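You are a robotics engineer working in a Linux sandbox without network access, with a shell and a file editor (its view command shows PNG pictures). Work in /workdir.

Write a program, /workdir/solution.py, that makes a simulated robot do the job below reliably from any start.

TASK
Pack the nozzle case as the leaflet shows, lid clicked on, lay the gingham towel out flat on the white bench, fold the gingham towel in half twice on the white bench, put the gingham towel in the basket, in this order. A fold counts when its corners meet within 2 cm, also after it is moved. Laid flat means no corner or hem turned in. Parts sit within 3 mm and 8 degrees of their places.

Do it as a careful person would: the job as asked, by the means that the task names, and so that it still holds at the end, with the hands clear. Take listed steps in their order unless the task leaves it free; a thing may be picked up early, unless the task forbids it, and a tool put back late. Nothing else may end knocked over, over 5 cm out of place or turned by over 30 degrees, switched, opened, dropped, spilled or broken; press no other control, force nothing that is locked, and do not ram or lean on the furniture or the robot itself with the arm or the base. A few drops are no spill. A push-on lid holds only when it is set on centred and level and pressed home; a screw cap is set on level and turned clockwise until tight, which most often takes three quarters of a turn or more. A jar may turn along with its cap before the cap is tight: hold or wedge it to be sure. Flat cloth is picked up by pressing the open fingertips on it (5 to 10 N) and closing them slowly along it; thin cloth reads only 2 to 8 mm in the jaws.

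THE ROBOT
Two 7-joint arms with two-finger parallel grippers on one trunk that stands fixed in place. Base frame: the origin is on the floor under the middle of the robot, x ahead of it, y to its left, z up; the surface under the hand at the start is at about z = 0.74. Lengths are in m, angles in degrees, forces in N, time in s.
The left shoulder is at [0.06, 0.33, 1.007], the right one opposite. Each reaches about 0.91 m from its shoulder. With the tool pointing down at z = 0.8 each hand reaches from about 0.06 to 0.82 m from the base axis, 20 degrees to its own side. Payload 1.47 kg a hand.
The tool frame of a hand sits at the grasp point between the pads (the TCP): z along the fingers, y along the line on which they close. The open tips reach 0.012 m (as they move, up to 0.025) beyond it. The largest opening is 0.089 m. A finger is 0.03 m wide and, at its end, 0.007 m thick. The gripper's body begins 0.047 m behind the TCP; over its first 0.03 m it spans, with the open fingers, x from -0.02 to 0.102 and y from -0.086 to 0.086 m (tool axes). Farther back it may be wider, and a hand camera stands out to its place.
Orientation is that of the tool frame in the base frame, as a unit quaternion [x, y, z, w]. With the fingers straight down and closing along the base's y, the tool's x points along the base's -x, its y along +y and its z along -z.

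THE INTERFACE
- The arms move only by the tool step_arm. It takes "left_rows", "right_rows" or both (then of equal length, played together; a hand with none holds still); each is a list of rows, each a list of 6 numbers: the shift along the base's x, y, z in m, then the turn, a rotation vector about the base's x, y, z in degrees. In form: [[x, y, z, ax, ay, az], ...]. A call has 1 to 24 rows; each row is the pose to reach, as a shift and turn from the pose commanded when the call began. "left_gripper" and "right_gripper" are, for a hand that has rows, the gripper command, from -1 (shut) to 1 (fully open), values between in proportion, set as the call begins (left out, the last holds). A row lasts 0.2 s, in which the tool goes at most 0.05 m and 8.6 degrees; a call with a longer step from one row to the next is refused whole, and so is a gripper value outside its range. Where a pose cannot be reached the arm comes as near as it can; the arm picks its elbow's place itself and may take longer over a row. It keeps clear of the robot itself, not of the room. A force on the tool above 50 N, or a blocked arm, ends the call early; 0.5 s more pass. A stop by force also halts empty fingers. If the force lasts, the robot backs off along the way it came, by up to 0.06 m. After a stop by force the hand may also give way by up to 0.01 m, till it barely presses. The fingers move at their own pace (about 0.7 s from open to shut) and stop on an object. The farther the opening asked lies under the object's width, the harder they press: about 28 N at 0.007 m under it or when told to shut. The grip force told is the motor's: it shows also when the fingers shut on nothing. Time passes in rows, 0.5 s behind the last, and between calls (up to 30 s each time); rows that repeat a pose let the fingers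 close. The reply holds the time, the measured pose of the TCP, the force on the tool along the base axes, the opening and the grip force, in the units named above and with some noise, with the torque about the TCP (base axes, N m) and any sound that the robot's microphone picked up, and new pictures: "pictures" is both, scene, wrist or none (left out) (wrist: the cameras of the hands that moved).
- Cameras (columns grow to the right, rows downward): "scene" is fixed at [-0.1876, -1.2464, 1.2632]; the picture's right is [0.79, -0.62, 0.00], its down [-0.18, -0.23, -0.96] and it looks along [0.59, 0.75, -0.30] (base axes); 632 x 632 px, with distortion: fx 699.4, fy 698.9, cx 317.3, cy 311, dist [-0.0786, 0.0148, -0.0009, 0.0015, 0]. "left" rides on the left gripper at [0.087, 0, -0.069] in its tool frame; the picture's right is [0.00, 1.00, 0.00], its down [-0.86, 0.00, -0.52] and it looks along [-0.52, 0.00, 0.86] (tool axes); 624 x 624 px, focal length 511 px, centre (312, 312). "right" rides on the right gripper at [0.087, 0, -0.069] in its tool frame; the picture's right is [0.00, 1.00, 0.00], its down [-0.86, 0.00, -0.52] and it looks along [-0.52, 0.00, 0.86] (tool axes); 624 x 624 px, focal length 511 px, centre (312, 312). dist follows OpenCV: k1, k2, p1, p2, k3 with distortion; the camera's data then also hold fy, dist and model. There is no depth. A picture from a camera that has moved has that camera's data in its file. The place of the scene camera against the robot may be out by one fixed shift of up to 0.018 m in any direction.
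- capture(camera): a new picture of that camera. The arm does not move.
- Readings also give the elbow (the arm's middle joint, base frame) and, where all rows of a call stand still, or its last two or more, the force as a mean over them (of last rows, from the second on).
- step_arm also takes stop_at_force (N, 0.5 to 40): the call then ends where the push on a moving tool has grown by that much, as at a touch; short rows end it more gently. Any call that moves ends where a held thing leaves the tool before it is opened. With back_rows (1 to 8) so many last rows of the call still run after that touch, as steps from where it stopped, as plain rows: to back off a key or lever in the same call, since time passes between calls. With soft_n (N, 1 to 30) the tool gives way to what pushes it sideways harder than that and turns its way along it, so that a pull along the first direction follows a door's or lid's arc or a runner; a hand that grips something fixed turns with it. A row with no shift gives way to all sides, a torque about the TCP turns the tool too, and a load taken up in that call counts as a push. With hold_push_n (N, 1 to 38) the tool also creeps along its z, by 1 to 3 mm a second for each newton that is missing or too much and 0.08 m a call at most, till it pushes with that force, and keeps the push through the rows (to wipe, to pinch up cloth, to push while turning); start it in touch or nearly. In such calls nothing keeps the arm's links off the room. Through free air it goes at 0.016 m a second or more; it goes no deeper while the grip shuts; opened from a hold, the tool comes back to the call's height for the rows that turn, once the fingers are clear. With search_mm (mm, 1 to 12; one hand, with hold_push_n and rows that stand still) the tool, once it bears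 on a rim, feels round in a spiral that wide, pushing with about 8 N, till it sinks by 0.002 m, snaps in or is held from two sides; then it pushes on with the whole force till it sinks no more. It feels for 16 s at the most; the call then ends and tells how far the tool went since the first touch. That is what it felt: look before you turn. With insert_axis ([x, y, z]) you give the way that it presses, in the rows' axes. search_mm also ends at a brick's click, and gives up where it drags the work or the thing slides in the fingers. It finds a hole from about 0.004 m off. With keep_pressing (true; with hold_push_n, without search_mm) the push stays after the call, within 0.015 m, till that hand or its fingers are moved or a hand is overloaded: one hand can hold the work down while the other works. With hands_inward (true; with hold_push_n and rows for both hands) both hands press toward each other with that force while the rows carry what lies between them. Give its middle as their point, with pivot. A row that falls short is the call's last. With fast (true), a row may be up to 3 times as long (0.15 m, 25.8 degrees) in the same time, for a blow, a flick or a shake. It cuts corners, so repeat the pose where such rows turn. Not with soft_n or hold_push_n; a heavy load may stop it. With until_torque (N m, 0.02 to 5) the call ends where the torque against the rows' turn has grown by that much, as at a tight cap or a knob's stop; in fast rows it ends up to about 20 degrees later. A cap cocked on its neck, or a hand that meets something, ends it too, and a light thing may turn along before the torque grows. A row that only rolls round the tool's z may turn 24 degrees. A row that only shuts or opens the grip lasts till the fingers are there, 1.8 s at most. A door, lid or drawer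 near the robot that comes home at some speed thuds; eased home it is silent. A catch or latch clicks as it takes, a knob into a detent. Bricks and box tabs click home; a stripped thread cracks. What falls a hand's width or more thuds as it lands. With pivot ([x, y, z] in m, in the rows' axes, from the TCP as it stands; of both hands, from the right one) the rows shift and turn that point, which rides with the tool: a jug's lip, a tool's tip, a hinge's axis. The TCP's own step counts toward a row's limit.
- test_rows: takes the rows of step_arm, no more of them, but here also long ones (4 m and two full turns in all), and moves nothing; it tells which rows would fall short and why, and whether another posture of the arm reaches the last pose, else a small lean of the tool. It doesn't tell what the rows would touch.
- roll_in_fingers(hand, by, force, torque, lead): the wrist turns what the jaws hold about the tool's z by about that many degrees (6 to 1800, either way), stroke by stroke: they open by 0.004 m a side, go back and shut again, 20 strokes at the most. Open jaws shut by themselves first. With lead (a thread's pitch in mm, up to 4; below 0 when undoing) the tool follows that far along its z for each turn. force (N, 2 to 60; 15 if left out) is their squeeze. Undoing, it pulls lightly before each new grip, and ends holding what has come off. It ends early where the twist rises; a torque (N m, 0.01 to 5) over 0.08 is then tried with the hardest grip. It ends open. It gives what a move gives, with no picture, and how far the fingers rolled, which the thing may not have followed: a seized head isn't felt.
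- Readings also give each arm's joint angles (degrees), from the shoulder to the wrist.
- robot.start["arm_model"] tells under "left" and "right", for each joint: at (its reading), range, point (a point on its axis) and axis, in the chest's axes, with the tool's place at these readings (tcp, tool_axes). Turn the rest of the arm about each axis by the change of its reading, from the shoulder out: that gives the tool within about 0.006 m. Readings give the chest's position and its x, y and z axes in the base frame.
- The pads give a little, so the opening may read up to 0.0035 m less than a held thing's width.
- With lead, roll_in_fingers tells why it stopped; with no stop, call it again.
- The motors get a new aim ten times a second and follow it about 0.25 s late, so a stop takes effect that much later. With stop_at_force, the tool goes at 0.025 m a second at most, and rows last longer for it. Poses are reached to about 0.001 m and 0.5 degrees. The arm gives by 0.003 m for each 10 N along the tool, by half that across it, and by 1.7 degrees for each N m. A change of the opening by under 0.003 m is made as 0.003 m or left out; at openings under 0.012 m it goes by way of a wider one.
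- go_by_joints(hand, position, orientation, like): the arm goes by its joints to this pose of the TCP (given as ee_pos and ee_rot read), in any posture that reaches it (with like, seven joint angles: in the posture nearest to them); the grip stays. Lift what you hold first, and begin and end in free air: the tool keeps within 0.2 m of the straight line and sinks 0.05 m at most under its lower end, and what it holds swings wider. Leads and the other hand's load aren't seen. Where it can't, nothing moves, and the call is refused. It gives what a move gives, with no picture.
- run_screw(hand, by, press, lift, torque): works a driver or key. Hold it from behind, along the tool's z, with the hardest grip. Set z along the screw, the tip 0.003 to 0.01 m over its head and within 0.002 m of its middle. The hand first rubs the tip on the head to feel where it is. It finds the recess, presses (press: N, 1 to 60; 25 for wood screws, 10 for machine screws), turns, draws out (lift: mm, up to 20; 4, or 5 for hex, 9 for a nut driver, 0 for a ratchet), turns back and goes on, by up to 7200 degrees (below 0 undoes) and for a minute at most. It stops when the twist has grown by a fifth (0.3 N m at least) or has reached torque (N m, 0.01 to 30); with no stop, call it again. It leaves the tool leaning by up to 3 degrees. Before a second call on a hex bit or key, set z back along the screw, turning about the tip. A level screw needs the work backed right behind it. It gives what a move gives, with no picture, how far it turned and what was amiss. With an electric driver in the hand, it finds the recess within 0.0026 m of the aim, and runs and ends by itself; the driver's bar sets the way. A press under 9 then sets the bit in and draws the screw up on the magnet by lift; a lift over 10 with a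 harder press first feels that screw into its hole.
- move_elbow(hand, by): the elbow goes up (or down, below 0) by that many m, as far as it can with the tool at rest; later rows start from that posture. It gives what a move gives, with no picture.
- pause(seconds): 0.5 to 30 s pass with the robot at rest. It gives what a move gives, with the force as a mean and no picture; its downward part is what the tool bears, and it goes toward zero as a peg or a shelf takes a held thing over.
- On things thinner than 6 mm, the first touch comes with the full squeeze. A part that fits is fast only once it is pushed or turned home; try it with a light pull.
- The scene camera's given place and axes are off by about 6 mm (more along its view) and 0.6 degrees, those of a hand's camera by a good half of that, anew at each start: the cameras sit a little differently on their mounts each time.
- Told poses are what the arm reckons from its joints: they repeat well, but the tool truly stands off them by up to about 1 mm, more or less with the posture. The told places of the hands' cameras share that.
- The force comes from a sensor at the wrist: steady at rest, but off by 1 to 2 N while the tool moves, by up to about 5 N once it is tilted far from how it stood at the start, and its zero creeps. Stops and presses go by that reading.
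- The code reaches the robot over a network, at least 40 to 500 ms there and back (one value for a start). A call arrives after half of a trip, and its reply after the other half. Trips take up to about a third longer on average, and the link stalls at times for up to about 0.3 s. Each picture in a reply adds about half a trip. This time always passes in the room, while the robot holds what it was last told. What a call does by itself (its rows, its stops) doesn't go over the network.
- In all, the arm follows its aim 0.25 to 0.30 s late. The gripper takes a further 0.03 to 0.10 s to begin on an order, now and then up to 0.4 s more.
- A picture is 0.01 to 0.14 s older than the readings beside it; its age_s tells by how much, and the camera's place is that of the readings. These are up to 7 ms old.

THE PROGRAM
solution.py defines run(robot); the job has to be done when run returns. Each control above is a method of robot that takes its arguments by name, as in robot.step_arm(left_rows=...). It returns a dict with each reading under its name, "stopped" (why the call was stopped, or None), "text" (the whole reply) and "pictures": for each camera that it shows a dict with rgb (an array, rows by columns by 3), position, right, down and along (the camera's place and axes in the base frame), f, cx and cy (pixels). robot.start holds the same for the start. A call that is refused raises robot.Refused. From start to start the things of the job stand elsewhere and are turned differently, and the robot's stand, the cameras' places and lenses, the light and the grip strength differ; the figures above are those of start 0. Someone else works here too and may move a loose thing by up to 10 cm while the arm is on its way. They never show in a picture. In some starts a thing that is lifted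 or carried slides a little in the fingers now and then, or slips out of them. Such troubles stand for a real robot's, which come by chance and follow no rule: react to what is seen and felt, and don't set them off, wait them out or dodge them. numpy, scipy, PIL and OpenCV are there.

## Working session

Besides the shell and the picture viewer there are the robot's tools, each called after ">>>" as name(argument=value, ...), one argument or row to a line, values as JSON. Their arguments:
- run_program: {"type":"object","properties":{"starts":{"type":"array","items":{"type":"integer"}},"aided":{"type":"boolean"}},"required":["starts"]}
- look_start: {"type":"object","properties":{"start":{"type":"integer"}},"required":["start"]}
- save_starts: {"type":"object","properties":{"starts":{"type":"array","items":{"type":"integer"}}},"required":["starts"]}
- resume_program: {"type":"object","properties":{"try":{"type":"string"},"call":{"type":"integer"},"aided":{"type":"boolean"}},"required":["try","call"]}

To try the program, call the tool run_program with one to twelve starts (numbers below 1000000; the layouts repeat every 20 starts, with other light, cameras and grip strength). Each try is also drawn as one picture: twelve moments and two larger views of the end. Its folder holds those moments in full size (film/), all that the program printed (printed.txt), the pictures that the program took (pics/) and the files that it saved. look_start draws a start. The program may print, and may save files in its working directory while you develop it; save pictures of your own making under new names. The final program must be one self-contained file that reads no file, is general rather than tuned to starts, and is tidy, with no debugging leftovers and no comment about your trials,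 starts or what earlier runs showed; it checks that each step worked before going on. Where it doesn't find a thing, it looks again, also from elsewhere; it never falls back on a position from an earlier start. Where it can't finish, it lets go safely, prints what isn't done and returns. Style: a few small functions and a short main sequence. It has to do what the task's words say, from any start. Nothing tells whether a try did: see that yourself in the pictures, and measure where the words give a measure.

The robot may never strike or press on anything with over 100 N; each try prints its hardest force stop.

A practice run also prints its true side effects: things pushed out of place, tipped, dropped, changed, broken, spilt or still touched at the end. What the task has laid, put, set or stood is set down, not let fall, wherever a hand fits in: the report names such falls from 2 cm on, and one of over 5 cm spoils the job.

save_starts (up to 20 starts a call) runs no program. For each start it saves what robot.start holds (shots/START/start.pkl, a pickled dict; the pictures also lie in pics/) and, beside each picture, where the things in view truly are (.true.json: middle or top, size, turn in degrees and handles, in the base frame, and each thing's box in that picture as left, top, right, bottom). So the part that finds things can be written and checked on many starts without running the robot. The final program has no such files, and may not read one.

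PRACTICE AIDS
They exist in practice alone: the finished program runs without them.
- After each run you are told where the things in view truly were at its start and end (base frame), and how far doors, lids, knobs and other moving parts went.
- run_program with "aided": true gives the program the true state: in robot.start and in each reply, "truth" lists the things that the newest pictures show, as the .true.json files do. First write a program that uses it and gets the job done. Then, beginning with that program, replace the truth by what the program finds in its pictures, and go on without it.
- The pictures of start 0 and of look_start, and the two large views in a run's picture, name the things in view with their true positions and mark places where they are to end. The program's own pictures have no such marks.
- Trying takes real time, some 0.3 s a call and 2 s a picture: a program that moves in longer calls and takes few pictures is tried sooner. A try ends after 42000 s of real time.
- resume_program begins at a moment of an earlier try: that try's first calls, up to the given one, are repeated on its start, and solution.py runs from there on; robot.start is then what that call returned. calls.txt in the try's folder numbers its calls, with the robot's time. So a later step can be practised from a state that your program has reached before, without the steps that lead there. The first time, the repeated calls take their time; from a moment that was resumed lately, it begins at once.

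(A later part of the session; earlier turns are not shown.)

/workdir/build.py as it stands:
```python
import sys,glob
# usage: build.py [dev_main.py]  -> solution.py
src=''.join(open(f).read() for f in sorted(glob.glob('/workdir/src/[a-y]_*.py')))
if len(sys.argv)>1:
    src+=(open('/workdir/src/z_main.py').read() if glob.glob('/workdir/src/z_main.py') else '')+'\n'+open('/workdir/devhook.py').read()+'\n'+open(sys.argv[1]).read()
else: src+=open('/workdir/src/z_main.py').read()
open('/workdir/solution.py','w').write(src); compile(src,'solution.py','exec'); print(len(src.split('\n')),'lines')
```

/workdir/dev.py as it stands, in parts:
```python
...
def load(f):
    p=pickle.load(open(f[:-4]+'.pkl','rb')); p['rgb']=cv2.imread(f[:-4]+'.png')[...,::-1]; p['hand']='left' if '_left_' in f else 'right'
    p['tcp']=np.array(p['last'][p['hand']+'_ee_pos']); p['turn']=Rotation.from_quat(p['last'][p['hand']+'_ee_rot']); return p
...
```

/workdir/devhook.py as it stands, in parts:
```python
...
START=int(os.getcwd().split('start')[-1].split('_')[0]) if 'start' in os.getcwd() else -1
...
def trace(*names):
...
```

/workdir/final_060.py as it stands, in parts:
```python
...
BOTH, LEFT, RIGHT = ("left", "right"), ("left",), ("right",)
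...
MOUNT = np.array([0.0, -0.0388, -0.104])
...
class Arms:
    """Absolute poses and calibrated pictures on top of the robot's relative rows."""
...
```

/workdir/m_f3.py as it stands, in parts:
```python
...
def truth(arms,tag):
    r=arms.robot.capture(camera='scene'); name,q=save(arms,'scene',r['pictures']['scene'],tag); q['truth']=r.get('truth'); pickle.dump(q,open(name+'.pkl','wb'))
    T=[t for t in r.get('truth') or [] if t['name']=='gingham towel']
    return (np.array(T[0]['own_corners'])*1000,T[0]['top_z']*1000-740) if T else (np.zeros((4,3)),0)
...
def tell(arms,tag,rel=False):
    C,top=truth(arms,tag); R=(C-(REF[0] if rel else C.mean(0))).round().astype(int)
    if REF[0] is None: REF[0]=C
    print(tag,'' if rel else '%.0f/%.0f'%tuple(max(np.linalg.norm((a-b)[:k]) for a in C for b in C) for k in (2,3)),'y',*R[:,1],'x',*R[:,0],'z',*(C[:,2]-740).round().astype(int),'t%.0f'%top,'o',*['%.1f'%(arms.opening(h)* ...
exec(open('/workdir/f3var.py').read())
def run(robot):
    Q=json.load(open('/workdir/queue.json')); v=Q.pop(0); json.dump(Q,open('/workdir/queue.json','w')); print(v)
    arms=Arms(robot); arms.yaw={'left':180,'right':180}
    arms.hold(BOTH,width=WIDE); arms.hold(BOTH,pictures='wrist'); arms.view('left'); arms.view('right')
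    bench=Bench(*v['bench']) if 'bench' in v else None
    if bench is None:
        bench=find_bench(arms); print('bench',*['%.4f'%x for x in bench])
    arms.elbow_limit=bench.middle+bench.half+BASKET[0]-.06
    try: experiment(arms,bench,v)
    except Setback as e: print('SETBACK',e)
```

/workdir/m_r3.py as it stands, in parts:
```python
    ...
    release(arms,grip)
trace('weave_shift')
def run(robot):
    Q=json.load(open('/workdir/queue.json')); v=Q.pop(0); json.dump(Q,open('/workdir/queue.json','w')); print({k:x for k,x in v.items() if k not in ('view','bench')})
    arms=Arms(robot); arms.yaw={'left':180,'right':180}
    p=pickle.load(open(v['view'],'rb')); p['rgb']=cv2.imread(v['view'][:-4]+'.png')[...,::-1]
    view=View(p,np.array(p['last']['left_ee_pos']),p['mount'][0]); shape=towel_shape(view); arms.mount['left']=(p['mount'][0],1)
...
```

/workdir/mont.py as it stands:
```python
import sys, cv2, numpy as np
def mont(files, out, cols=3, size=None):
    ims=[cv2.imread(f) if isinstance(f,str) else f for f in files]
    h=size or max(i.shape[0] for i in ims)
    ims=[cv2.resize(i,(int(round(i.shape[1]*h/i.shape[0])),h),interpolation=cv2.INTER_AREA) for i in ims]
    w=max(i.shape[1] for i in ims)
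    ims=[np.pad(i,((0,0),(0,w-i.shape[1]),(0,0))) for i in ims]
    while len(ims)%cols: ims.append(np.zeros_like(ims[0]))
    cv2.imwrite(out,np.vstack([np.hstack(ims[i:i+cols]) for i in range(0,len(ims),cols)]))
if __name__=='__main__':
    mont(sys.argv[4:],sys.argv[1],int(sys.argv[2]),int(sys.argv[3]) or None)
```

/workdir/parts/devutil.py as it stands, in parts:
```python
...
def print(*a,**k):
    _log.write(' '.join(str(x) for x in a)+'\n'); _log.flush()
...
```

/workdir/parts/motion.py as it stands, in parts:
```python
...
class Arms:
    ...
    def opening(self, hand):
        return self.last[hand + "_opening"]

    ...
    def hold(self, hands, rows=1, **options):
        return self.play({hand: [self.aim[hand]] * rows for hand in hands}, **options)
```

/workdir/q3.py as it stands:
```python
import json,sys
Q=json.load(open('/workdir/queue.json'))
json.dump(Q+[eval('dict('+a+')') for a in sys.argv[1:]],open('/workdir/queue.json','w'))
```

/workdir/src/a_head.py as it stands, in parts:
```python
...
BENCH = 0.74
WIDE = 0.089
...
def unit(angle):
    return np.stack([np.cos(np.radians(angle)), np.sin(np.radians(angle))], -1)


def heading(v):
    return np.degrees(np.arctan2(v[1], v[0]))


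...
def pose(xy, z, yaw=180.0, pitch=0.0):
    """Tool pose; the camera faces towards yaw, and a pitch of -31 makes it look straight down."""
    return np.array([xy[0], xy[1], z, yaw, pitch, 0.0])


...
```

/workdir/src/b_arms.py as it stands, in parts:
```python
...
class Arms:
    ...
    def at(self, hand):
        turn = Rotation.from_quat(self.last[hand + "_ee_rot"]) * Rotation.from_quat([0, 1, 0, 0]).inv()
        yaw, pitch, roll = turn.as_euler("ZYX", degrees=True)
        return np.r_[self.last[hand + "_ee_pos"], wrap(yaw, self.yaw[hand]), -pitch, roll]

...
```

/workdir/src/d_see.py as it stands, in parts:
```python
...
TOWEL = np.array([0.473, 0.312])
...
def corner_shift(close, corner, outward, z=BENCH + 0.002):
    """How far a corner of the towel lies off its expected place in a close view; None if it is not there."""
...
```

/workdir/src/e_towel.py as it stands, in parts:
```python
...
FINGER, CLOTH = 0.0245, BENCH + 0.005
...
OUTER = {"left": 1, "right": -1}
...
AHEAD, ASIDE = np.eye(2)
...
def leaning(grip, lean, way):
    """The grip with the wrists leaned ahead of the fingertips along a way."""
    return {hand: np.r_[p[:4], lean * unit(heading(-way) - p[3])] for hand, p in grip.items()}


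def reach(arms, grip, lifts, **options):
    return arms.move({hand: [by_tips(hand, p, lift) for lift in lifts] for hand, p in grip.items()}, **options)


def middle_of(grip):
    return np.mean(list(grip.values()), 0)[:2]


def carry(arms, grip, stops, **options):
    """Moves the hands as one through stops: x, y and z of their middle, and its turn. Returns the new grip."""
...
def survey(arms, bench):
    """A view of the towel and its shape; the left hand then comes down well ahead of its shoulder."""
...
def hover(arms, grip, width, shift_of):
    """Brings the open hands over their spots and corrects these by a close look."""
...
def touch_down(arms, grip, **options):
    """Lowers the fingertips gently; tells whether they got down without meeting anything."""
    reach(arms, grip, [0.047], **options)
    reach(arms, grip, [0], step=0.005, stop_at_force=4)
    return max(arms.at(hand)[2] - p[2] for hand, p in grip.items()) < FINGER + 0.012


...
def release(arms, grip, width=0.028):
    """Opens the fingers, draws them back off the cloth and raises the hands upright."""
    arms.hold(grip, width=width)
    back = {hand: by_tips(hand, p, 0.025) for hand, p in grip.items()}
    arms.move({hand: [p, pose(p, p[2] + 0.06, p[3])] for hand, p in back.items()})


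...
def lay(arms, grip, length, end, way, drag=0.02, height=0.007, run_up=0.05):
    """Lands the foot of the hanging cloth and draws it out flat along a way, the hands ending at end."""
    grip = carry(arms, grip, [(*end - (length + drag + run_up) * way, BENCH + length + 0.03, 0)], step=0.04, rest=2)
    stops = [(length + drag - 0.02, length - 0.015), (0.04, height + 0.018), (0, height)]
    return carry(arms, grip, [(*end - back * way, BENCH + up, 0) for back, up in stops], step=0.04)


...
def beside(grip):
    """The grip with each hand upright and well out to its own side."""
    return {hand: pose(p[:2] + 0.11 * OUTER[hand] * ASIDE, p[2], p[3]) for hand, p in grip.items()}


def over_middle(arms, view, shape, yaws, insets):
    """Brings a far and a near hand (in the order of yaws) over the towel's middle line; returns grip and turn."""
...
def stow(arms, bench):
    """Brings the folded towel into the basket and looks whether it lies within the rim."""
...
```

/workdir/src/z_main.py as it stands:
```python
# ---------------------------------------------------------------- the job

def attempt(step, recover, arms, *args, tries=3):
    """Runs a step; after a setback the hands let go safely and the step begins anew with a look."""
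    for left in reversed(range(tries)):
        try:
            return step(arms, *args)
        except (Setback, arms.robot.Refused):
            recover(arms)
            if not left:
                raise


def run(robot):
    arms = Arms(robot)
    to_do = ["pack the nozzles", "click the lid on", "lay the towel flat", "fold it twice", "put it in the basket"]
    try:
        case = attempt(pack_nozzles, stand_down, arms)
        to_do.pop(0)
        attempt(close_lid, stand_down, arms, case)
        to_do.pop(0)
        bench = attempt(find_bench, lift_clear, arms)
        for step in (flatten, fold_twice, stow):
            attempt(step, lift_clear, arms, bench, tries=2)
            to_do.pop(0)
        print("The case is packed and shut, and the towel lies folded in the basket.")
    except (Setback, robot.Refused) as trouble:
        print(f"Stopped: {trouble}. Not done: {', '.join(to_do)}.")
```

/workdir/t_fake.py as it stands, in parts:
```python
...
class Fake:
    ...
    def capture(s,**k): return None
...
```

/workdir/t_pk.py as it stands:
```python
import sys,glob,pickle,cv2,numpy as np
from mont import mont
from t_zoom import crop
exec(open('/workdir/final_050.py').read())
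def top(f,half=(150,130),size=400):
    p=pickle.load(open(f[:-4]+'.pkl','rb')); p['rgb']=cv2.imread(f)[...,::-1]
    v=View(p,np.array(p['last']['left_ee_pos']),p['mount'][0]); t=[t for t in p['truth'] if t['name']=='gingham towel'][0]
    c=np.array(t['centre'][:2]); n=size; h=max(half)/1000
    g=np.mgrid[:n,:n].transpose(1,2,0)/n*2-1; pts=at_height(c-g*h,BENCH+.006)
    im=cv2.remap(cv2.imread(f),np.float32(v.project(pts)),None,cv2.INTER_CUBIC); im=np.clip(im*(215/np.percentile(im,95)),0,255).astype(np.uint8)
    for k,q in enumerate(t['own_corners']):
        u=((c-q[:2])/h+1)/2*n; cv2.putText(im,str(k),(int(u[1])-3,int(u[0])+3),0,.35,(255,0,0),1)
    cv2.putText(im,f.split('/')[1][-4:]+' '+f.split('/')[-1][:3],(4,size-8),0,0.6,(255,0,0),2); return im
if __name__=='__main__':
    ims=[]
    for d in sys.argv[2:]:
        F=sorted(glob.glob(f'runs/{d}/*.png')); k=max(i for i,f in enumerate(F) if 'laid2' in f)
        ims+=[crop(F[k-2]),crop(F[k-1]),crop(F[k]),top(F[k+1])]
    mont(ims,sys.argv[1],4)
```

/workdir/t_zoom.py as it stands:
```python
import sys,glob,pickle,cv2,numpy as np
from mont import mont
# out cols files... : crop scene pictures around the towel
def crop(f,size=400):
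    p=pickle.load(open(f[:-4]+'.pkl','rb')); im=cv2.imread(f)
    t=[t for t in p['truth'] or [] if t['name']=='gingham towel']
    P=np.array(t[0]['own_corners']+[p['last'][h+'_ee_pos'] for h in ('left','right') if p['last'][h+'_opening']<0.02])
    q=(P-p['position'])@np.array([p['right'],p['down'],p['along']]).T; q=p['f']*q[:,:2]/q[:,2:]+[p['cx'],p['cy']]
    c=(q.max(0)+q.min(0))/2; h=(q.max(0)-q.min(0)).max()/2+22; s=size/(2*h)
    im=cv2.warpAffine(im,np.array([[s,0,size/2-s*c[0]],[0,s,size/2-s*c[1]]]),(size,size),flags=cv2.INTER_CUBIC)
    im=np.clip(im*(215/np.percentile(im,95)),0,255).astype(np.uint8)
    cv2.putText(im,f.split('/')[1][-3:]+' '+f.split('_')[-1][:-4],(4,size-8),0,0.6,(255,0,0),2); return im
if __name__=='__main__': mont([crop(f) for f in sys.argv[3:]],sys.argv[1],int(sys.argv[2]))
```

```bash
cd /workdir && for d in runs/05[4-9]_*; do echo $d; cat $d/printed.txt | cut -c1-150; done; grep -v "^ *>" runs/062_start1312/log.txt | sed -n 20,40p | cut -c1-220
```

```text
runs/054_start1216
{}
pinched 280/280 y 137 139 -136 -141 x 4 -2 0 -2 z 10 9 1 8 o 4.3 2.3
hang 30/32 y 0 8 4 -14 x 3 -16 8 5 z 31 22 37 32 o 4.0 2.3
fold2 33/33 y 2 2 -1 -4 x 8 -23 10 6 z 2 1 5 15 o 20.0 20.3
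runs/055_start1216
{'seed': 0.01}
seeded 316/316 y 156 157 -155 -159 x 6 -1 -2 -4 z 8 8 1 12 o 42.8 2.3
pinched 283/283 y 139 141 -138 -142 x 5 -2 -1 -2 z 9 9 1 14 o 2.9 2.3
hang 179/179 y 4 86 -81 -9 x 55 -83 -19 46 z 30 16 2 29 o 2.9 2.3
fold2 232/232 y -10 74 -53 -10 x 77 -139 -14 77 z 5 1 1 7 o 19.6 20.3
runs/056_start1216
{'seed': 0.025}
seeded 316/316 y 156 157 -154 -159 x 6 -2 -1 -3 z 8 8 1 12 o 42.8 2.3
pinched 284/284 y 139 142 -138 -142 x 5 -3 -1 -1 z 9 9 1 13 o 2.9 2.3
hang 186/186 y 9 89 -91 -7 x 61 -80 -35 55 z 30 16 2 30 o 2.9 2.3
fold2 246/246 y -17 70 -36 -17 x 82 -148 -15 80 z 4 1 3 7 o 19.6 20.3
runs/057_start1216
{'seed': 0.025, 'w': 0.072, 'deeper': 0.015}
seeded 315/315 y 156 157 -154 -158 x 6 -2 -2 -3 z 9 9 1 12 o 72.0 2.3
pinched 253/253 y 121 127 -123 -126 x 4 -4 1 0 z 8 9 1 13 o 4.0 2.3
hang 56/60 y 13 21 -1 -33 x 8 -10 0 2 z 39 23 40 46 o 4.0 2.3
fold2 29/33 y 0 -4 2 1 x 4 -20 8 8 z 2 1 5 16 o 20.3 20.3
runs/058_start1216
{'see': 1}
pinched 317/317 y 154 158 -154 -159 x 7 -2 -2 -2 z 9 9 1 12 o 0.0 0.0
up10 317/317 y 154 158 -154 -159 x 7 -2 -2 -2 z 9 9 1 12 o 0.0 0.0
up20 317/317 y 154 158 -154 -159 x 7 -2 -2 -2 z 9 9 1 12 o 0.0 0.0
up50 317/317 y 154 158 -154 -159 x 7 -2 -2 -2 z 9 9 1 12 o 0.0 0.0
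up90 317/317 y 154 158 -154 -159 x 7 -2 -2 -2 z 9 9 1 12 o 0.0 0.0
SETBACK stopped in row 3 (left hand): the force on the tool passed its limit at 51 N (the readings are from after the stop) (hand on the other arm); t
runs/059_start1216
{'see': 1}
pinched 282/282 y 139 141 -138 -141 x 1 -4 2 1 z 11 11 1 9 o 4.0 2.3
up10 282/282 y 138 141 -137 -141 x -3 -9 7 6 z 9 9 1 10 o 4.0 2.3
up20 278/278 y 132 140 -134 -138 x 0 -12 6 6 z 8 10 1 10 o 4.0 2.3
up50 247/247 y 115 124 -118 -122 x 0 -14 8 6 z 7 12 1 10 o 4.0 2.3
up90 183/183 y 83 92 -84 -90 x 2 -12 6 4 z 6 12 1 9 o 4.0 2.3
hang 46/49 y 7 14 6 -27 x 5 -17 7 4 z 31 15 38 33 o 4.0 2.3
    530.3 l[0.6042, 0.1036, 0.8988]y180 F[0.5, 0.5, 0.1] o42.4 e[0.22, 0.25, 1.25] r[0.4092, -0.1159, 0.8994]y180 F[0.0, 0.3, -0.1] o43.2 e[0.07, -0.32, 1.3] w0.043  
    532.3 l[0.6047, -0.0046, 0.8494]y179 F[0.4, 0.4, -0.2] o42.4 e[0.25, 0.2, 1.2] r[0.41, -0.0032, 0.8495]y179 F[-0.5, 0.2, 0.0] o43.2 e[0.15, -0.26, 1.28] w0.043  
    535.1 l[0.6023, -0.0039, 0.8161]y179 F[0.6, 0.2, -0.9] o42.4 e[0.25, 0.2, 1.19] r[0.4146, -0.012, 0.8163]y180 F[0.0, 0.1, -0.2] o43.2 e[0.16, -0.26, 1.28]   
    538.5 l[0.6026, -0.0049, 0.7693]y179 F[0.5, 0.5, -0.1] o42.4 e[0.26, 0.19, 1.17] r[0.4144, -0.0128, 0.7698]y180 F[-0.1, -0.1, -0.4] o43.2 e[0.18, -0.24, 1.26]  {'stop_at_force': 4} 
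    539.8 l[0.6038, -0.0057, 0.7655]y179 F[-1.0, 1.3, 6.7] o42.9 e[0.26, 0.19, 1.17] r[0.4148, -0.0113, 0.7657]y180 F[-1.8, -0.8, 9.3] o43.5 e[0.19, -0.24, 1.26]  {'hold_push_n': 8} 
    540.8 l[0.6049, -0.006, 0.7664]y179 F[0.0, 0.7, 8.7] o33.5 e[0.26, 0.19, 1.17] r[0.4163, -0.0108, 0.7667]y179 F[0.1, 0.4, 8.6] o34.3 e[0.18, -0.24, 1.26] w0.035 {'hold_push_n': 8} 
    542.4 l[0.6049, -0.0062, 0.7668]y179 F[0.2, 0.9, 8.7] o24.3 e[0.26, 0.19, 1.17] r[0.4165, -0.0108, 0.7672]y179 F[1.1, 0.3, 8.2] o25.7 e[0.19, -0.24, 1.26] w0.026 {'hold_push_n': 8} 
    543.5 l[0.6045, -0.006, 0.7669]y180 F[1.0, 0.6, 7.4] o14.3 e[0.26, 0.19, 1.17] r[0.4169, -0.0116, 0.7673]y179 F[0.6, -0.6, 8.8] o17.3 e[0.19, -0.24, 1.26] w0.017 {'hold_push_n': 8} 
    545.1 l[0.6032, -0.0054, 0.7671]y179 F[1.2, -0.1, 2.7] o14.0 e[0.26, 0.19, 1.17] r[0.4147, -0.0128, 0.7675]y179 F[0.8, 0.3, 2.6] o15.9 e[0.18, -0.24, 1.26]  {'hold_push_n': 2} 
    550.9 l[0.6027, -0.0059, 0.7674]y179 F[-0.1, 0.2, 2.9] o5.9 e[0.26, 0.19, 1.17] r[0.4163, -0.012, 0.7711]y179 F[1.2, 0.2, 7.9] o2.7 e[0.18, -0.24, 1.26] w0.000  
    553.2 l[0.6024, -0.0022, 0.9336]y180 F[0.7, 0.1, -0.1] o2.4 e[0.23, 0.21, 1.22] r[0.4116, -0.0142, 0.9313]y180 F[-0.1, 0.5, -0.6] o2.4 e[0.11, -0.29, 1.3]   
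    555.8 l[0.6332, -0.2048, 0.9227]y180 F[0.7, 0.2, -0.3] o2.4 e[0.29, 0.2, 1.14] r[0.4458, -0.2147, 0.9234]y180 F[-0.3, 0.5, 0.1] o2.4 e[0.14, -0.28, 1.29]   
    558.8 l[0.6331, -0.0042, 0.7699]y180 F[0.4, 0.2, 0.0] o2.4 e[0.31, 0.3, 1.16] r[0.4454, -0.0133, 0.7683]y180 F[-0.3, 0.2, 1.7] o2.4 e[0.24, -0.14, 1.15]   
    560.8 l[0.6333, -0.0039, 0.7699]y180 F[0.8, 0.1, 0.0] o20.5 e[0.31, 0.3, 1.16] r[0.4459, -0.0138, 0.7685]y180 F[-0.2, -1.0, 1.9] o19.2 e[0.24, -0.14, 1.15] w0.020  
    563.9 l[0.6332, 0.0141, 0.8468]y180 F[0.4, 0.1, 0.0] o20.5 e[0.27, 0.21, 1.18] r[0.4453, 0.0049, 0.8468]y180 F[0.1, 0.2, -0.1] o19.7 e[0.18, -0.26, 1.27]   
    565.4 l[0.6334, 0.0884, 0.8963]y180 F[0.5, 0.3, -0.3] o20.5 e[0.24, 0.24, 1.22] r[0.4444, -0.1418, 0.8964]y180 F[0.3, 0.7, 0.0] o19.7 e[0.09, -0.31, 1.3]   
    567.8 l[0.4202, 0.0131, 1.1961]y180 F[0.8, 0.3, -0.1] o88.8 e[0.04, 0.34, 1.3] r[0.4698, -0.4479, 0.9207]y180 F[0.0, -0.1, 0.0] o88.8 e[0.08, -0.34, 1.3] w0.089  
LOOK 009_left_overview t= 568.7 real=157 mountq 0.44
     TRUE towel [[0.656, -0.165, 0.743], [0.448, -0.041, 0.741], [0.57, -0.176, 0.741], [0.662, -0.161, 0.747]] top 0.789 open 0.3
    571.7 l[0.5485, 0.1617, 0.9507]y180 F[0.4, 0.4, 0.1] o88.8 e[0.15, 0.29, 1.29]   
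```

>>> save_starts(
  starts=[1301,1306,1312,1313,1314,1315],
)

```text
shots/1301: start.pkl, pics/000_scene.true.json, pics/000_right.true.json, pics/000_left.true.json
shots/1306: start.pkl, pics/000_scene.true.json, pics/000_right.true.json, pics/000_left.true.json
shots/1312: start.pkl, pics/000_scene.true.json, pics/000_right.true.json, pics/000_left.true.json
shots/1313: start.pkl, pics/000_scene.true.json, pics/000_right.true.json, pics/000_left.true.json
shots/1314: start.pkl, pics/000_scene.true.json, pics/000_right.true.json, pics/000_left.true.json
shots/1315: start.pkl, pics/000_scene.true.json, pics/000_right.true.json, pics/000_left.true.json
```

```bash
cd /workdir && cat > t_mq.py <<'E'
import pickle,glob,sys,numpy as np
exec(open('final_060.py').read())
class R: pass
for s in sys.argv[1:]:
    r=R(); r.start=pickle.load(open(f'shots/{s}/start.pkl','rb')); a=Arms(r)
    print(s,*[f"{h[0]} {np.round((a.mount[h][0]-MOUNT)*1000,1)} q{a.mount[h][1]:.2f}" for h in BOTH])
E
python3 t_mq.py 1301 1306 1312 1313 1314 1315 $(seq 0 19); grep -h "LOOK.*left_overview" runs/050_*/log.txt | awk '{print $NF}' | uniq -c | tr '\n' ' '; python3 - <<'E'
import pickle,glob,numpy as np
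for d in ('061','062'):
    for f in sorted(glob.glob(f'/workdir/runs/{d}*/*_left_*.pkl'))[:4:3]: print(f[-30:],pickle.load(open(f,'rb'))['mount'])
E
```

```text
1301 l [ 1.  -3.6  0.7] q0.92 r [-2.9 -4.8 -2.8] q0.91
1306 l [-1.6 -3.7  3.6] q0.92 r [5.4 1.4 3.2] q0.67
1312 l [-0.9 -1.4  0.2] q0.86 r [ 2.  -3.6 -2.5] q0.76
1313 l [ 0.9 -5.4  2. ] q0.92 r [ 2.1  2.6 -4. ] q0.81
1314 l [0.5 0.3 7. ] q0.95 r [-1.6  0.7 -0.5] q0.97
1315 l [ 3.1  0.  -3.6] q0.73 r [1.2 0.8 4.3] q0.77
0 l [-2.1  3.6  4.7] q0.96 r [-0.8 -1.9 -4.6] q0.62
1 l [-1.2 -2.5  1.1] q0.89 r [ 1.  -1.6 -2.8] q0.82
2 l [1.  0.2 3.6] q0.87 r [ 0.9  0.5 -0.2] q0.74
3 l [ 0.   1.4 -2.6] q0.86 r [ 1.3  3.4 -4. ] q0.93
4 l [-2.3  0.   2.9] q0.66 r [-0.2  1.9 -4.8] q0.84
5 l [0.3 3.1 1.4] q0.93 r [ 1.8 -1.  -2. ] q0.68
6 l [ 0.1 -1.5  1.7] q0.81 r [ 0.5 -0.6  3. ] q0.92
7 l [-1.1 -0.9  4.9] q0.92 r [-0.7  3.5 -0.1] q0.92
8 l [-1.4 -0.7  1.5] q0.95 r [ 5.1 -1.6 -1. ] q0.84
9 l [ 1.7 -2.5  2.9] q0.93 r [1.8 4.1 0.8] q0.91
10 l [-1.1  0.4 -8.4] q0.79 r [ 1.1 -0.2 -1.5] q0.90
11 l [ 1.2 -3.9 -1.4] q0.87 r [-0.8 -4.4 -3.5] q0.72
12 l [-4.8 -0.7  1.8] q0.74 r [-4.3 -0.6  0.4] q0.91
13 l [-1.1 -0.9 -3.6] q0.75 r [2.6 1.9 3.6] q0.90
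14 l [ 1.7  0.9 -3.1] q0.91 r [1.5 0.6 3.9] q0.93
15 l [ 4.1 -2.3  1.9] q0.82 r [ 1.6  0.3 -2.8] q0.63
16 l [1.2 3.  5. ] q0.82 r [4.1 0.  8.2] q0.33
17 l [1.  2.2 6.2] q0.98 r [-0.  -2.2  4.9] q0.83
18 l [-2.9 -1.4 -3.1] q0.89 r [ 1.7 -3.1  5.9] q0.91
19 l [-0.4  3.9  2.9] q0.87 r [ 2.5  0.7 -4.4] q0.67
     12 0.78      13 0.88      15 0.89      26 0.88      11 0.87      13 0.82      18 0.86      15 0.92      12 0.88      13 0.87 tart1312/001_left_overview.pkl (array([-0.00094366, -0.03930305, -0.10362208]), np.float32(0.35937312))
t1312/010_left_look_around.pkl (array([-0.00096272, -0.0398586 , -0.10415003]), np.float32(0.4761647))
tart1312/001_left_overview.pkl (array([-0.00094366, -0.03930305, -0.10363042]), np.float32(0.35860655))
tart1312/009_left_overview.pkl (array([-0.00097462, -0.0398586 , -0.10410836]), np.float32(0.44316816))
```

```bash
cd /workdir && python3 - <<'E'
s=open('m_f3.py').read()
s=s.replace("""    arms.hold(BOTH,width=WIDE); arms.hold(BOTH,pictures='wrist'); arms.view('left'); arms.view('right')
""","""    class R: start=pickle.load(open(f'/workdir/shots/{START}/start.pkl','rb'))
    arms.mount={h:(m[0],1) for h,m in Arms(R).mount.items()}
""")
s=s.replace("exec(open('/workdir/f3var.py').read())","""trace('weave_shift')
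WN=[0]
def snap(arms,tag,hand='left'):
    WN[0]+=1; p=arms.robot.capture(camera=hand)['pictures'][hand]; cv2.imwrite('w%02d_%s.png'%(WN[0],tag),p['rgb'][...,::-1])
exec(open('/workdir/f3var.py').read())""")
open('m_f3.py','w').write(s)
E
cat > f3var.py <<'E'
def deep_pinch(arms,grip,v):
    touch_down(arms,grip); arms.hold(grip,rows=3,hold_push_n=v.get('push',8))
    C,_=truth(arms,'x'); print('off',*['%.1f'%(arms.at(h)[1]*1000-C[:,1].mean()) for h in BOTH],'in %.0f'%(arms.at('left')[0]*1000-C[:,0].mean())); snap(arms,'open')
    for w in v.get('widths',(.035,.026,.017)):
        arms.hold(grip,hold_push_n=v.get('push',8),width=w); snap(arms,'%.0f'%(arms.opening('left')*1000))
    tell(arms,'drawn',True)
    if v.get('ease',1): arms.hold(BOTH,rows=4,hold_push_n=2); arms.hold(BOTH,rows=2,width=0)
    else: arms.hold(BOTH,rows=2,hold_push_n=v.get('push',8),width=0)
    tell(arms,'shut',True); snap(arms,'shut')
def experiment(arms,bench,v):
    view,shape=survey(arms,bench); tell(arms,'once')
    length=TOWEL[1]/2-v.get('short',0.02)
    grip,turn=over_middle(arms,view,shape,{"left":180,"right":180},v.get('insets',(0.03,0.011)))
    grip={h:p+[0,v.get('off',0)/1000,0,0,0,0] for h,p in grip.items()}
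    if 'w' in v: arms.hold(BOTH,width=v['w'])
    deep_pinch(arms,grip,v)
    reach(arms,grip,[.02],step=.02); snap(arms,'up')
    grip=carry(arms,grip,[(*middle_of(grip),BENCH+length+0.035,-turn)],step=0.035,rest=2); tell(arms,'hang'); snap(arms,'hang')
    end=np.array([bench.front+0.19,bench.middle-bench.half+length+0.08])
    grip=lay(arms,leaning(grip,v.get('lean',45),ASIDE),length,end,ASIDE,drag=0.04,height=v.get('height',0.012),run_up=0.025)
    release(arms,grip,0.02); reach(arms,beside(grip),[0.12]); tell(arms,'laid')
    if v.get('stow'): stow(arms,bench); tell(arms,'basket')
    else: survey(arms,bench)
E
B="bench=(.35,.0115,.255)"; echo '[]' > queue.json; python3 q3.py "$B" "$B,w=.074,widths=(.062,.05,.038,.026,.015),short=.034"; python3 build.py m_f3.py
```

```text
1155 lines
```

>>> resume_program(
  try="060_start1312",
  call=319,
  aided=true,
)

```text
start 1312: the program ran to its end; ended at 561 s after 38 calls; force stops 0; side effects: none; picture: runs/064_start1312/film.png
truly, at the start (base frame, m): nozzle case middle [0.605, -0.347, 0.76], turned -91.0 degrees; large piping nozzle middle [0.521, -0.281, 0.764], turned -91.0 degrees; large piping nozzle middle [0.455, -0.323, 0.764], turned -91.0 degrees; large piping nozzle middle [0.52, -0.367, 0.764], turned -91.0 degrees; large piping nozzle middle [0.454, -0.409, 0.764], turned -91.0 degrees; small piping nozzle middle [0.456, -0.28, 0.759], turned -91.0 degrees; small piping nozzle middle [0.52, -0.324, 0.759], turned -91.0 degrees; small piping nozzle middle [0.455, -0.366, 0.759], turned -91.0 degrees; small piping nozzle middle [0.519, -0.41, 0.759], turned -91.0 degrees; nozzle case lid middle [0.69, -0.348, 0.769], turned -91.0 degrees; gingham towel middle [0.554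, -0.027, 0.762], its own corners [[0.541, -0.003, 0.741], [0.623, -0.15, 0.745], [0.474, -0.132, 0.741], [0.517, 0.143, 0.761]], 21% lying open; white bench top [0.696, -0.005, 0.74], turned -90.0 degrees; basket top [0.534, 0.402, 0.745], turned -83.0 degrees; draining tray middle [0.565, -0.346, 0.744], turned -91.0 degrees
truly, at the end (base frame, m): nozzle case middle [0.612, -0.346, 0.76], turned -92.0 degrees; large piping nozzle middle [0.625, -0.291, 0.776], turned -92.0 degrees; large piping nozzle middle [0.623, -0.366, 0.776], turned -89.0 degrees; large piping nozzle middle [0.624, -0.327, 0.776], turned -90.0 degrees; large piping nozzle middle [0.622, -0.401, 0.776], turned -89.0 degrees; small piping nozzle middle [0.597, -0.364, 0.771], turned -89.0 degrees; small piping nozzle middle [0.598, -0.327, 0.771], turned -89.0 degrees; small piping nozzle middle [0.596, -0.4, 0.771], turned -100.0 degrees; small piping nozzle middle [0.6, -0.29, 0.771], turned -91.0 degrees; nozzle case lid middle [0.612, -0.346, 0.776], turned -92.0 degrees; gingham towel middle [0.515, -0.107, 0.753], its own corners [[0.664, -0.14, 0.741], [0.503, -0.043, 0.741], [0.577, -0.174, 0.741], [0.662, -0.157, 0.744]], 29% lying open; white bench top [0.696, -0.005, 0.74], turned -90.0 degrees; basket top [0.534, 0.402, 0.745], turned -83.0 degrees; draining tray middle [0.562, -0.346, 0.744], turned -91.0 degrees; basket middle [0.534, 0.402, 0.762], turned -83.0 degrees; nozzle leaflet middle [0.863, -0.004, 0.873], turned -85.0 degrees
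{'bench': [0.35, 0.0115, 0.255]}
once 315/315 y 156 158 -157 -157 x 4 3 -5 -3 z 2 1 1 7 t12 o 88.8 88.8
off 1.8 1.5 in -26
drawn  y -14 -8 5 10 x 1 1 -2 -2 z 2 1 1 8 t18 o 15.7 16.5
shut  y -15 -5 6 16 x -3 -5 -2 -1 z 2 1 1 8 t20 o 2.4 2.4
hang 175/175 y 0 89 -86 -4 x 47 -49 -39 42 z 32 1 1 32 t188 o 2.4 2.4
laid 196/196 y -12 86 -46 -28 x 62 -98 -24 60 z 1 1 1 4 t42 o 20.5 19.7
```

>>> resume_program(
  try="060_start1312",
  call=319,
  aided=true,
)

```text
start 1312: the program ran to its end; ended at 563 s after 43 calls; force stops 0; side effects: none; picture: runs/065_start1312/film.png
truly, at the start (base frame, m): nozzle case middle [0.605, -0.347, 0.76], turned -91.0 degrees; large piping nozzle middle [0.521, -0.281, 0.764], turned -91.0 degrees; large piping nozzle middle [0.455, -0.323, 0.764], turned -91.0 degrees; large piping nozzle middle [0.52, -0.367, 0.764], turned -91.0 degrees; large piping nozzle middle [0.454, -0.409, 0.764], turned -91.0 degrees; small piping nozzle middle [0.456, -0.28, 0.759], turned -91.0 degrees; small piping nozzle middle [0.52, -0.324, 0.759], turned -91.0 degrees; small piping nozzle middle [0.455, -0.366, 0.759], turned -91.0 degrees; small piping nozzle middle [0.519, -0.41, 0.759], turned -91.0 degrees; nozzle case lid middle [0.69, -0.348, 0.769], turned -91.0 degrees; gingham towel middle [0.554, -0.027, 0.762], its own corners [[0.541, -0.003, 0.741], [0.623, -0.15, 0.745], [0.474, -0.132, 0.741], [0.517, 0.143, 0.761]], 21% lying open; white bench top [0.696, -0.005, 0.74], turned -90.0 degrees; basket top [0.534, 0.402, 0.745], turned -83.0 degrees; draining tray middle [0.565, -0.346, 0.744], turned -91.0 degrees
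truly, at the end (base frame, m): nozzle case middle [0.612, -0.346, 0.76], turned -92.0 degrees; large piping nozzle middle [0.625, -0.291, 0.776], turned -92.0 degrees; large piping nozzle middle [0.623, -0.366, 0.776], turned -89.0 degrees; large piping nozzle middle [0.624, -0.327, 0.776], turned -90.0 degrees; large piping nozzle middle [0.622, -0.401, 0.776], turned -89.0 degrees; small piping nozzle middle [0.597, -0.364, 0.771], turned -89.0 degrees; small piping nozzle middle [0.598, -0.327, 0.771], turned -89.0 degrees; small piping nozzle middle [0.596, -0.4, 0.771], turned -100.0 degrees; small piping nozzle middle [0.6, -0.29, 0.771], turned -91.0 degrees; nozzle case lid middle [0.612, -0.346, 0.776], turned -92.0 degrees; gingham towel middle [0.554, -0.098, 0.747], its own corners [[0.677, -0.148, 0.746], [0.665, -0.138, 0.741], [0.666, -0.168, 0.743], [0.667, -0.163, 0.752]], 25% lying open; white bench top [0.696, -0.005, 0.74], turned -90.0 degrees; basket top [0.534, 0.402, 0.745], turned -83.0 degrees; draining tray middle [0.562, -0.346, 0.744], turned -91.0 degrees; basket middle [0.534, 0.402, 0.762], turned -83.0 degrees; nozzle leaflet middle [0.863, -0.004, 0.873], turned -85.0 degrees
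{'bench': [0.35, 0.0115, 0.255], 'w': 0.074, 'widths': [0.062, 0.05, 0.038, 0.026, 0.015], 'short': 0.034}
once 315/315 y 156 158 -157 -157 x 4 3 -5 -3 z 2 1 1 7 t12 o 88.8 88.8
off 2.7 0.2 in -28
drawn  y -31 -29 26 27 x 2 3 3 1 z 3 1 1 7 t30 o 14.9 15.1
shut  y -30 -24 33 34 x -4 -3 3 0 z 3 1 1 8 t32 o 4.1 8.1
hang 22/37 y 7 5 0 -12 x 9 -5 -2 -2 z 35 1 30 34 t187 o 4.1 7.3
laid 30/30 y 6 16 -14 -9 x 8 -4 -3 -2 z 6 1 3 12 t26 o 20.0 19.7
```

```bash
cd /workdir && cat > t_w.py <<'E'
import sys,glob,cv2,numpy as np
from mont import mont
# t_w.py cols size RUN... : wrist close-ups of the pinch
ims=[]
for d in sys.argv[3:]:
    for f in sorted(glob.glob(f'runs/{d}_*/w*.png')):
        im=cv2.imread(f)[120:470,112:512]; im=np.clip(im*(215/np.percentile(im,95)),0,255).astype(np.uint8); cv2.putText(im,d+f.split('/')[-1][3:-4],(4,340),0,.9,(255,0,0),2); ims.append(im)
mont(ims,'v/a.png',int(sys.argv[1]),int(sys.argv[2]))
E
python3 t_w.py 4 330 064 065
```

```text
(no output)
```

View /workdir/v/a.png

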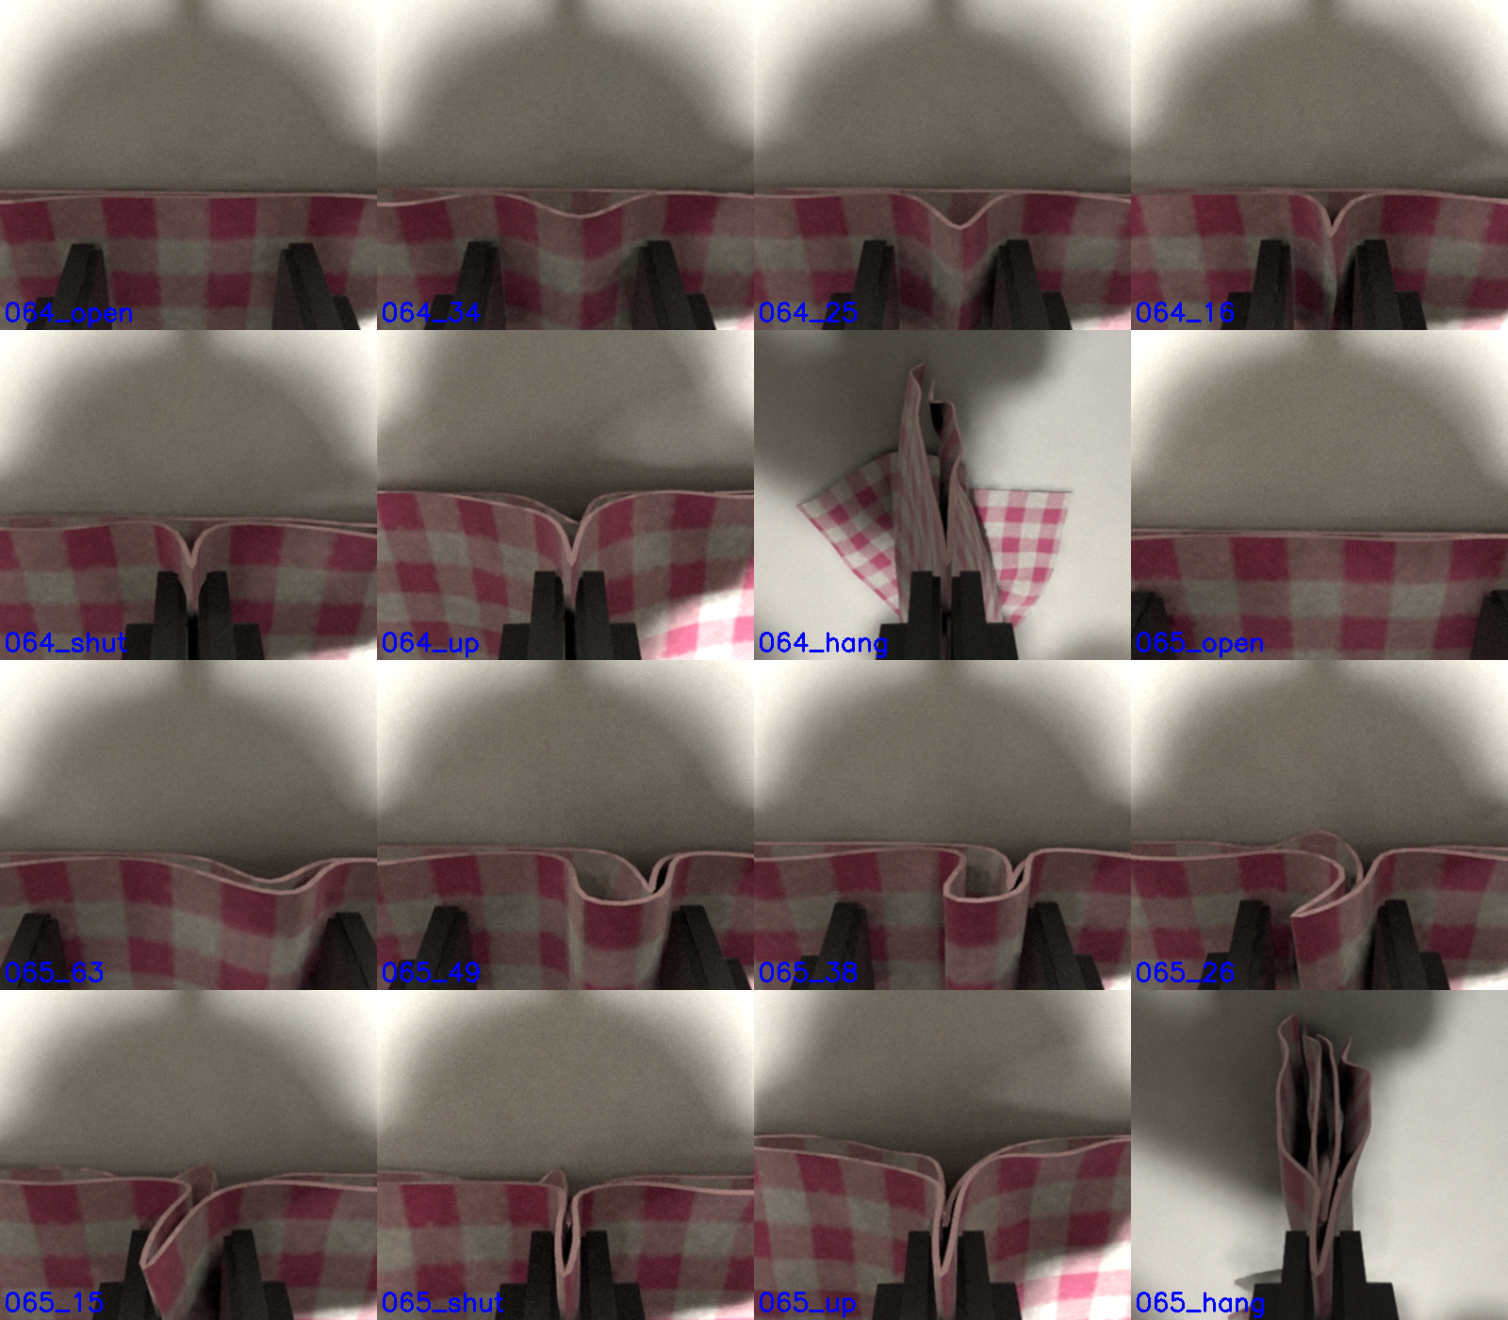

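```bash
cd /workdir; cp f3var.py f3var_pinch.py; cat > f3var.py <<'E'
def experiment(arms,bench,v):
    view,shape=survey(arms,bench); tell(arms,'once')
    corners={'right':shape.corners[2],'left':shape.corners[1]}; turn=heading(corners['right']-corners['left'])
    ins=v.get('ins',.010)
    grip={h:pose(c+OUTER[h]*v.get('along',.012)*unit(turn)+ins*unit(turn+90),CLOTH,180+turn) for h,c in corners.items()}
    reach(arms,beside(grip),[.13],width=.04)
    hover(arms,grip,.04,lambda h,w: corner_shift(w,corners[h],turn-90-45*OUTER[h]))
    touch_down(arms,grip); arms.hold(grip,rows=3,hold_push_n=6); snap(arms,'open','right')
    for w in (.028,.016,0):
        arms.hold(grip,rows=1+(w==0),hold_push_n=6,width=w); snap(arms,'%.0f'%(w*1000),'right')
    tell(arms,'shut',True)
    L=TOWEL[1]-.016; x=bench.front+.19; y0=bench.middle-bench.half+.08; m=middle_of(grip)
    grip=carry(arms,grip,[(m[0],m[1]+.05,BENCH+.1,0),(x,m[1]+.05,BENCH+L+.03,-turn)],step=.04)
    grip=carry(arms,grip,[(x,y0-.05,BENCH+L+.03,0)],step=.04,rest=2); tell(arms,'hang'); snap(arms,'hang','right')
    s=v.get('s',.16); r=v.get('r',.015)
    grip=carry(arms,grip,[(x,y0+.02,BENCH+L-.015,0),(x,y0+s,BENCH+L-s+r,0)],step=.04); tell(arms,'half'); snap(arms,'half','right')
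    grip=carry(arms,grip,[(x,y0+.07,BENCH+.07,0)],step=.03); C,_=truth(arms,'back'); snap(arms,'back','right')
    foot=C[:2].mean(0)/1000; print('foot',*np.round((C[:2,:2]-[x*1000+118,y0*1000]).ravel()))
    far=grip['right'][:2]; aim=foot[:2]+[-.012,v.get('end',.012)]; m=middle_of(grip)+aim-far
    grip=carry(arms,grip,[(m[0],m[1]+.015,BENCH+.025,0),(*m,BENCH+v.get('height',.01),0)],step=.02); tell(arms,'down'); snap(arms,'down','right')
    release(arms,grip); snap(arms,'free','right'); reach(arms,beside(grip),[0.12]); tell(arms,'laid')
    if v.get('stow'): stow(arms,bench); tell(arms,'basket')
    else: survey(arms,bench)
E
B="bench=(.35,.0115,.255)"; echo '[]' > queue.json; python3 q3.py "$B"; python3 build.py m_f3.py
```

```text
1155 lines
```

>>> resume_program(
  try="060_start1312",
  call=319,
  aided=true,
)

```text
start 1312: the program ran to its end; ended at 545 s after 21 calls; force stops 0; side effects: nz towel is still touched; picture: runs/066_start1312/film.png
truly, at the start (base frame, m): nozzle case middle [0.605, -0.347, 0.76], turned -91.0 degrees; large piping nozzle middle [0.521, -0.281, 0.764], turned -91.0 degrees; large piping nozzle middle [0.455, -0.323, 0.764], turned -91.0 degrees; large piping nozzle middle [0.52, -0.367, 0.764], turned -91.0 degrees; large piping nozzle middle [0.454, -0.409, 0.764], turned -91.0 degrees; small piping nozzle middle [0.456, -0.28, 0.759], turned -91.0 degrees; small piping nozzle middle [0.52, -0.324, 0.759], turned -91.0 degrees; small piping nozzle middle [0.455, -0.366, 0.759], turned -91.0 degrees; small piping nozzle middle [0.519, -0.41, 0.759], turned -91.0 degrees; nozzle case lid middle [0.69, -0.348, 0.769], turned -91.0 degrees; gingham towel middle [0.554, -0.027, 0.762],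 its own corners [[0.541, -0.003, 0.741], [0.623, -0.15, 0.745], [0.474, -0.132, 0.741], [0.517, 0.143, 0.761]], 21% lying open; white bench top [0.696, -0.005, 0.74], turned -90.0 degrees; basket top [0.534, 0.402, 0.745], turned -83.0 degrees; draining tray middle [0.565, -0.346, 0.744], turned -91.0 degrees
truly, at the end (base frame, m): nozzle case middle [0.612, -0.346, 0.76], turned -92.0 degrees; large piping nozzle middle [0.625, -0.291, 0.776], turned -92.0 degrees; large piping nozzle middle [0.623, -0.366, 0.776], turned -89.0 degrees; large piping nozzle middle [0.624, -0.327, 0.776], turned -90.0 degrees; large piping nozzle middle [0.622, -0.401, 0.776], turned -89.0 degrees; small piping nozzle middle [0.597, -0.364, 0.771], turned -89.0 degrees; small piping nozzle middle [0.598, -0.327, 0.771], turned -89.0 degrees; small piping nozzle middle [0.596, -0.4, 0.771], turned -100.0 degrees; small piping nozzle middle [0.6, -0.29, 0.771], turned -91.0 degrees; nozzle case lid middle [0.612, -0.346, 0.776], turned -92.0 degrees; gingham towel middle [0.488, -0.165, 0.911], its own corners [[0.64, -0.23, 0.784], [0.457, -0.121, 0.741], [0.409, -0.164, 0.878], [0.649, -0.177, 1.08]], 12% lying open; white bench top [0.696, -0.005, 0.74], turned -90.0 degrees; nozzle leaflet middle [0.863, -0.004, 0.873], turned -85.0 degrees; draining tray middle [0.562, -0.346, 0.744], turned -91.0 degrees
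{'bench': [0.35, 0.0115, 0.255]}
once 315/315 y 156 158 -157 -157 x 4 3 -5 -3 z 2 1 1 7 t12 o 88.8 88.8
shut  y -15 -15 -14 12 x -2 -1 -7 -7 z 2 1 1 17 t18 o 7.3 3.2
SETBACK a pose was out of reach
```

```bash
cd /workdir && cat > t_w.py <<'E'
import sys,glob,cv2,numpy as np
from mont import mont
from t_zoom import crop
from t_pk import top
# t_w.py cols size RUN... : wrist close-ups, scene crops, last top view
ims=[]
for d in sys.argv[3:]:
    d,_,only=d.partition(':'); ok=lambda f: not only or any(f.endswith('_'+o+'.png') for o in only.split(','))
    for f in sorted(glob.glob(f'runs/{d}_*/w*.png')):
        if ok(f): im=cv2.imread(f)[60:480,102:522]; im=np.clip(im*(215/np.percentile(im,95)),0,255).astype(np.uint8); cv2.putText(im,d+f.split('/')[-1][3:-4],(4,410),0,.9,(255,0,0),2); ims.append(im)
    ims+=[crop(f) for f in sorted(glob.glob(f'runs/{d}_*/0*_scene_*.png'))[1:] if ok(f)]
    try: ims.append(top(sorted(glob.glob(f'runs/{d}_*/0*_left_*.png'))[-1]))
    except Exception as e: print(e)
mont(ims,'v/a.png',int(sys.argv[1]),int(sys.argv[2]))
E
python3 t_w.py 4 300 $(ls runs | tail -1 | cut -c1-3)
```

```text
(no output)
```

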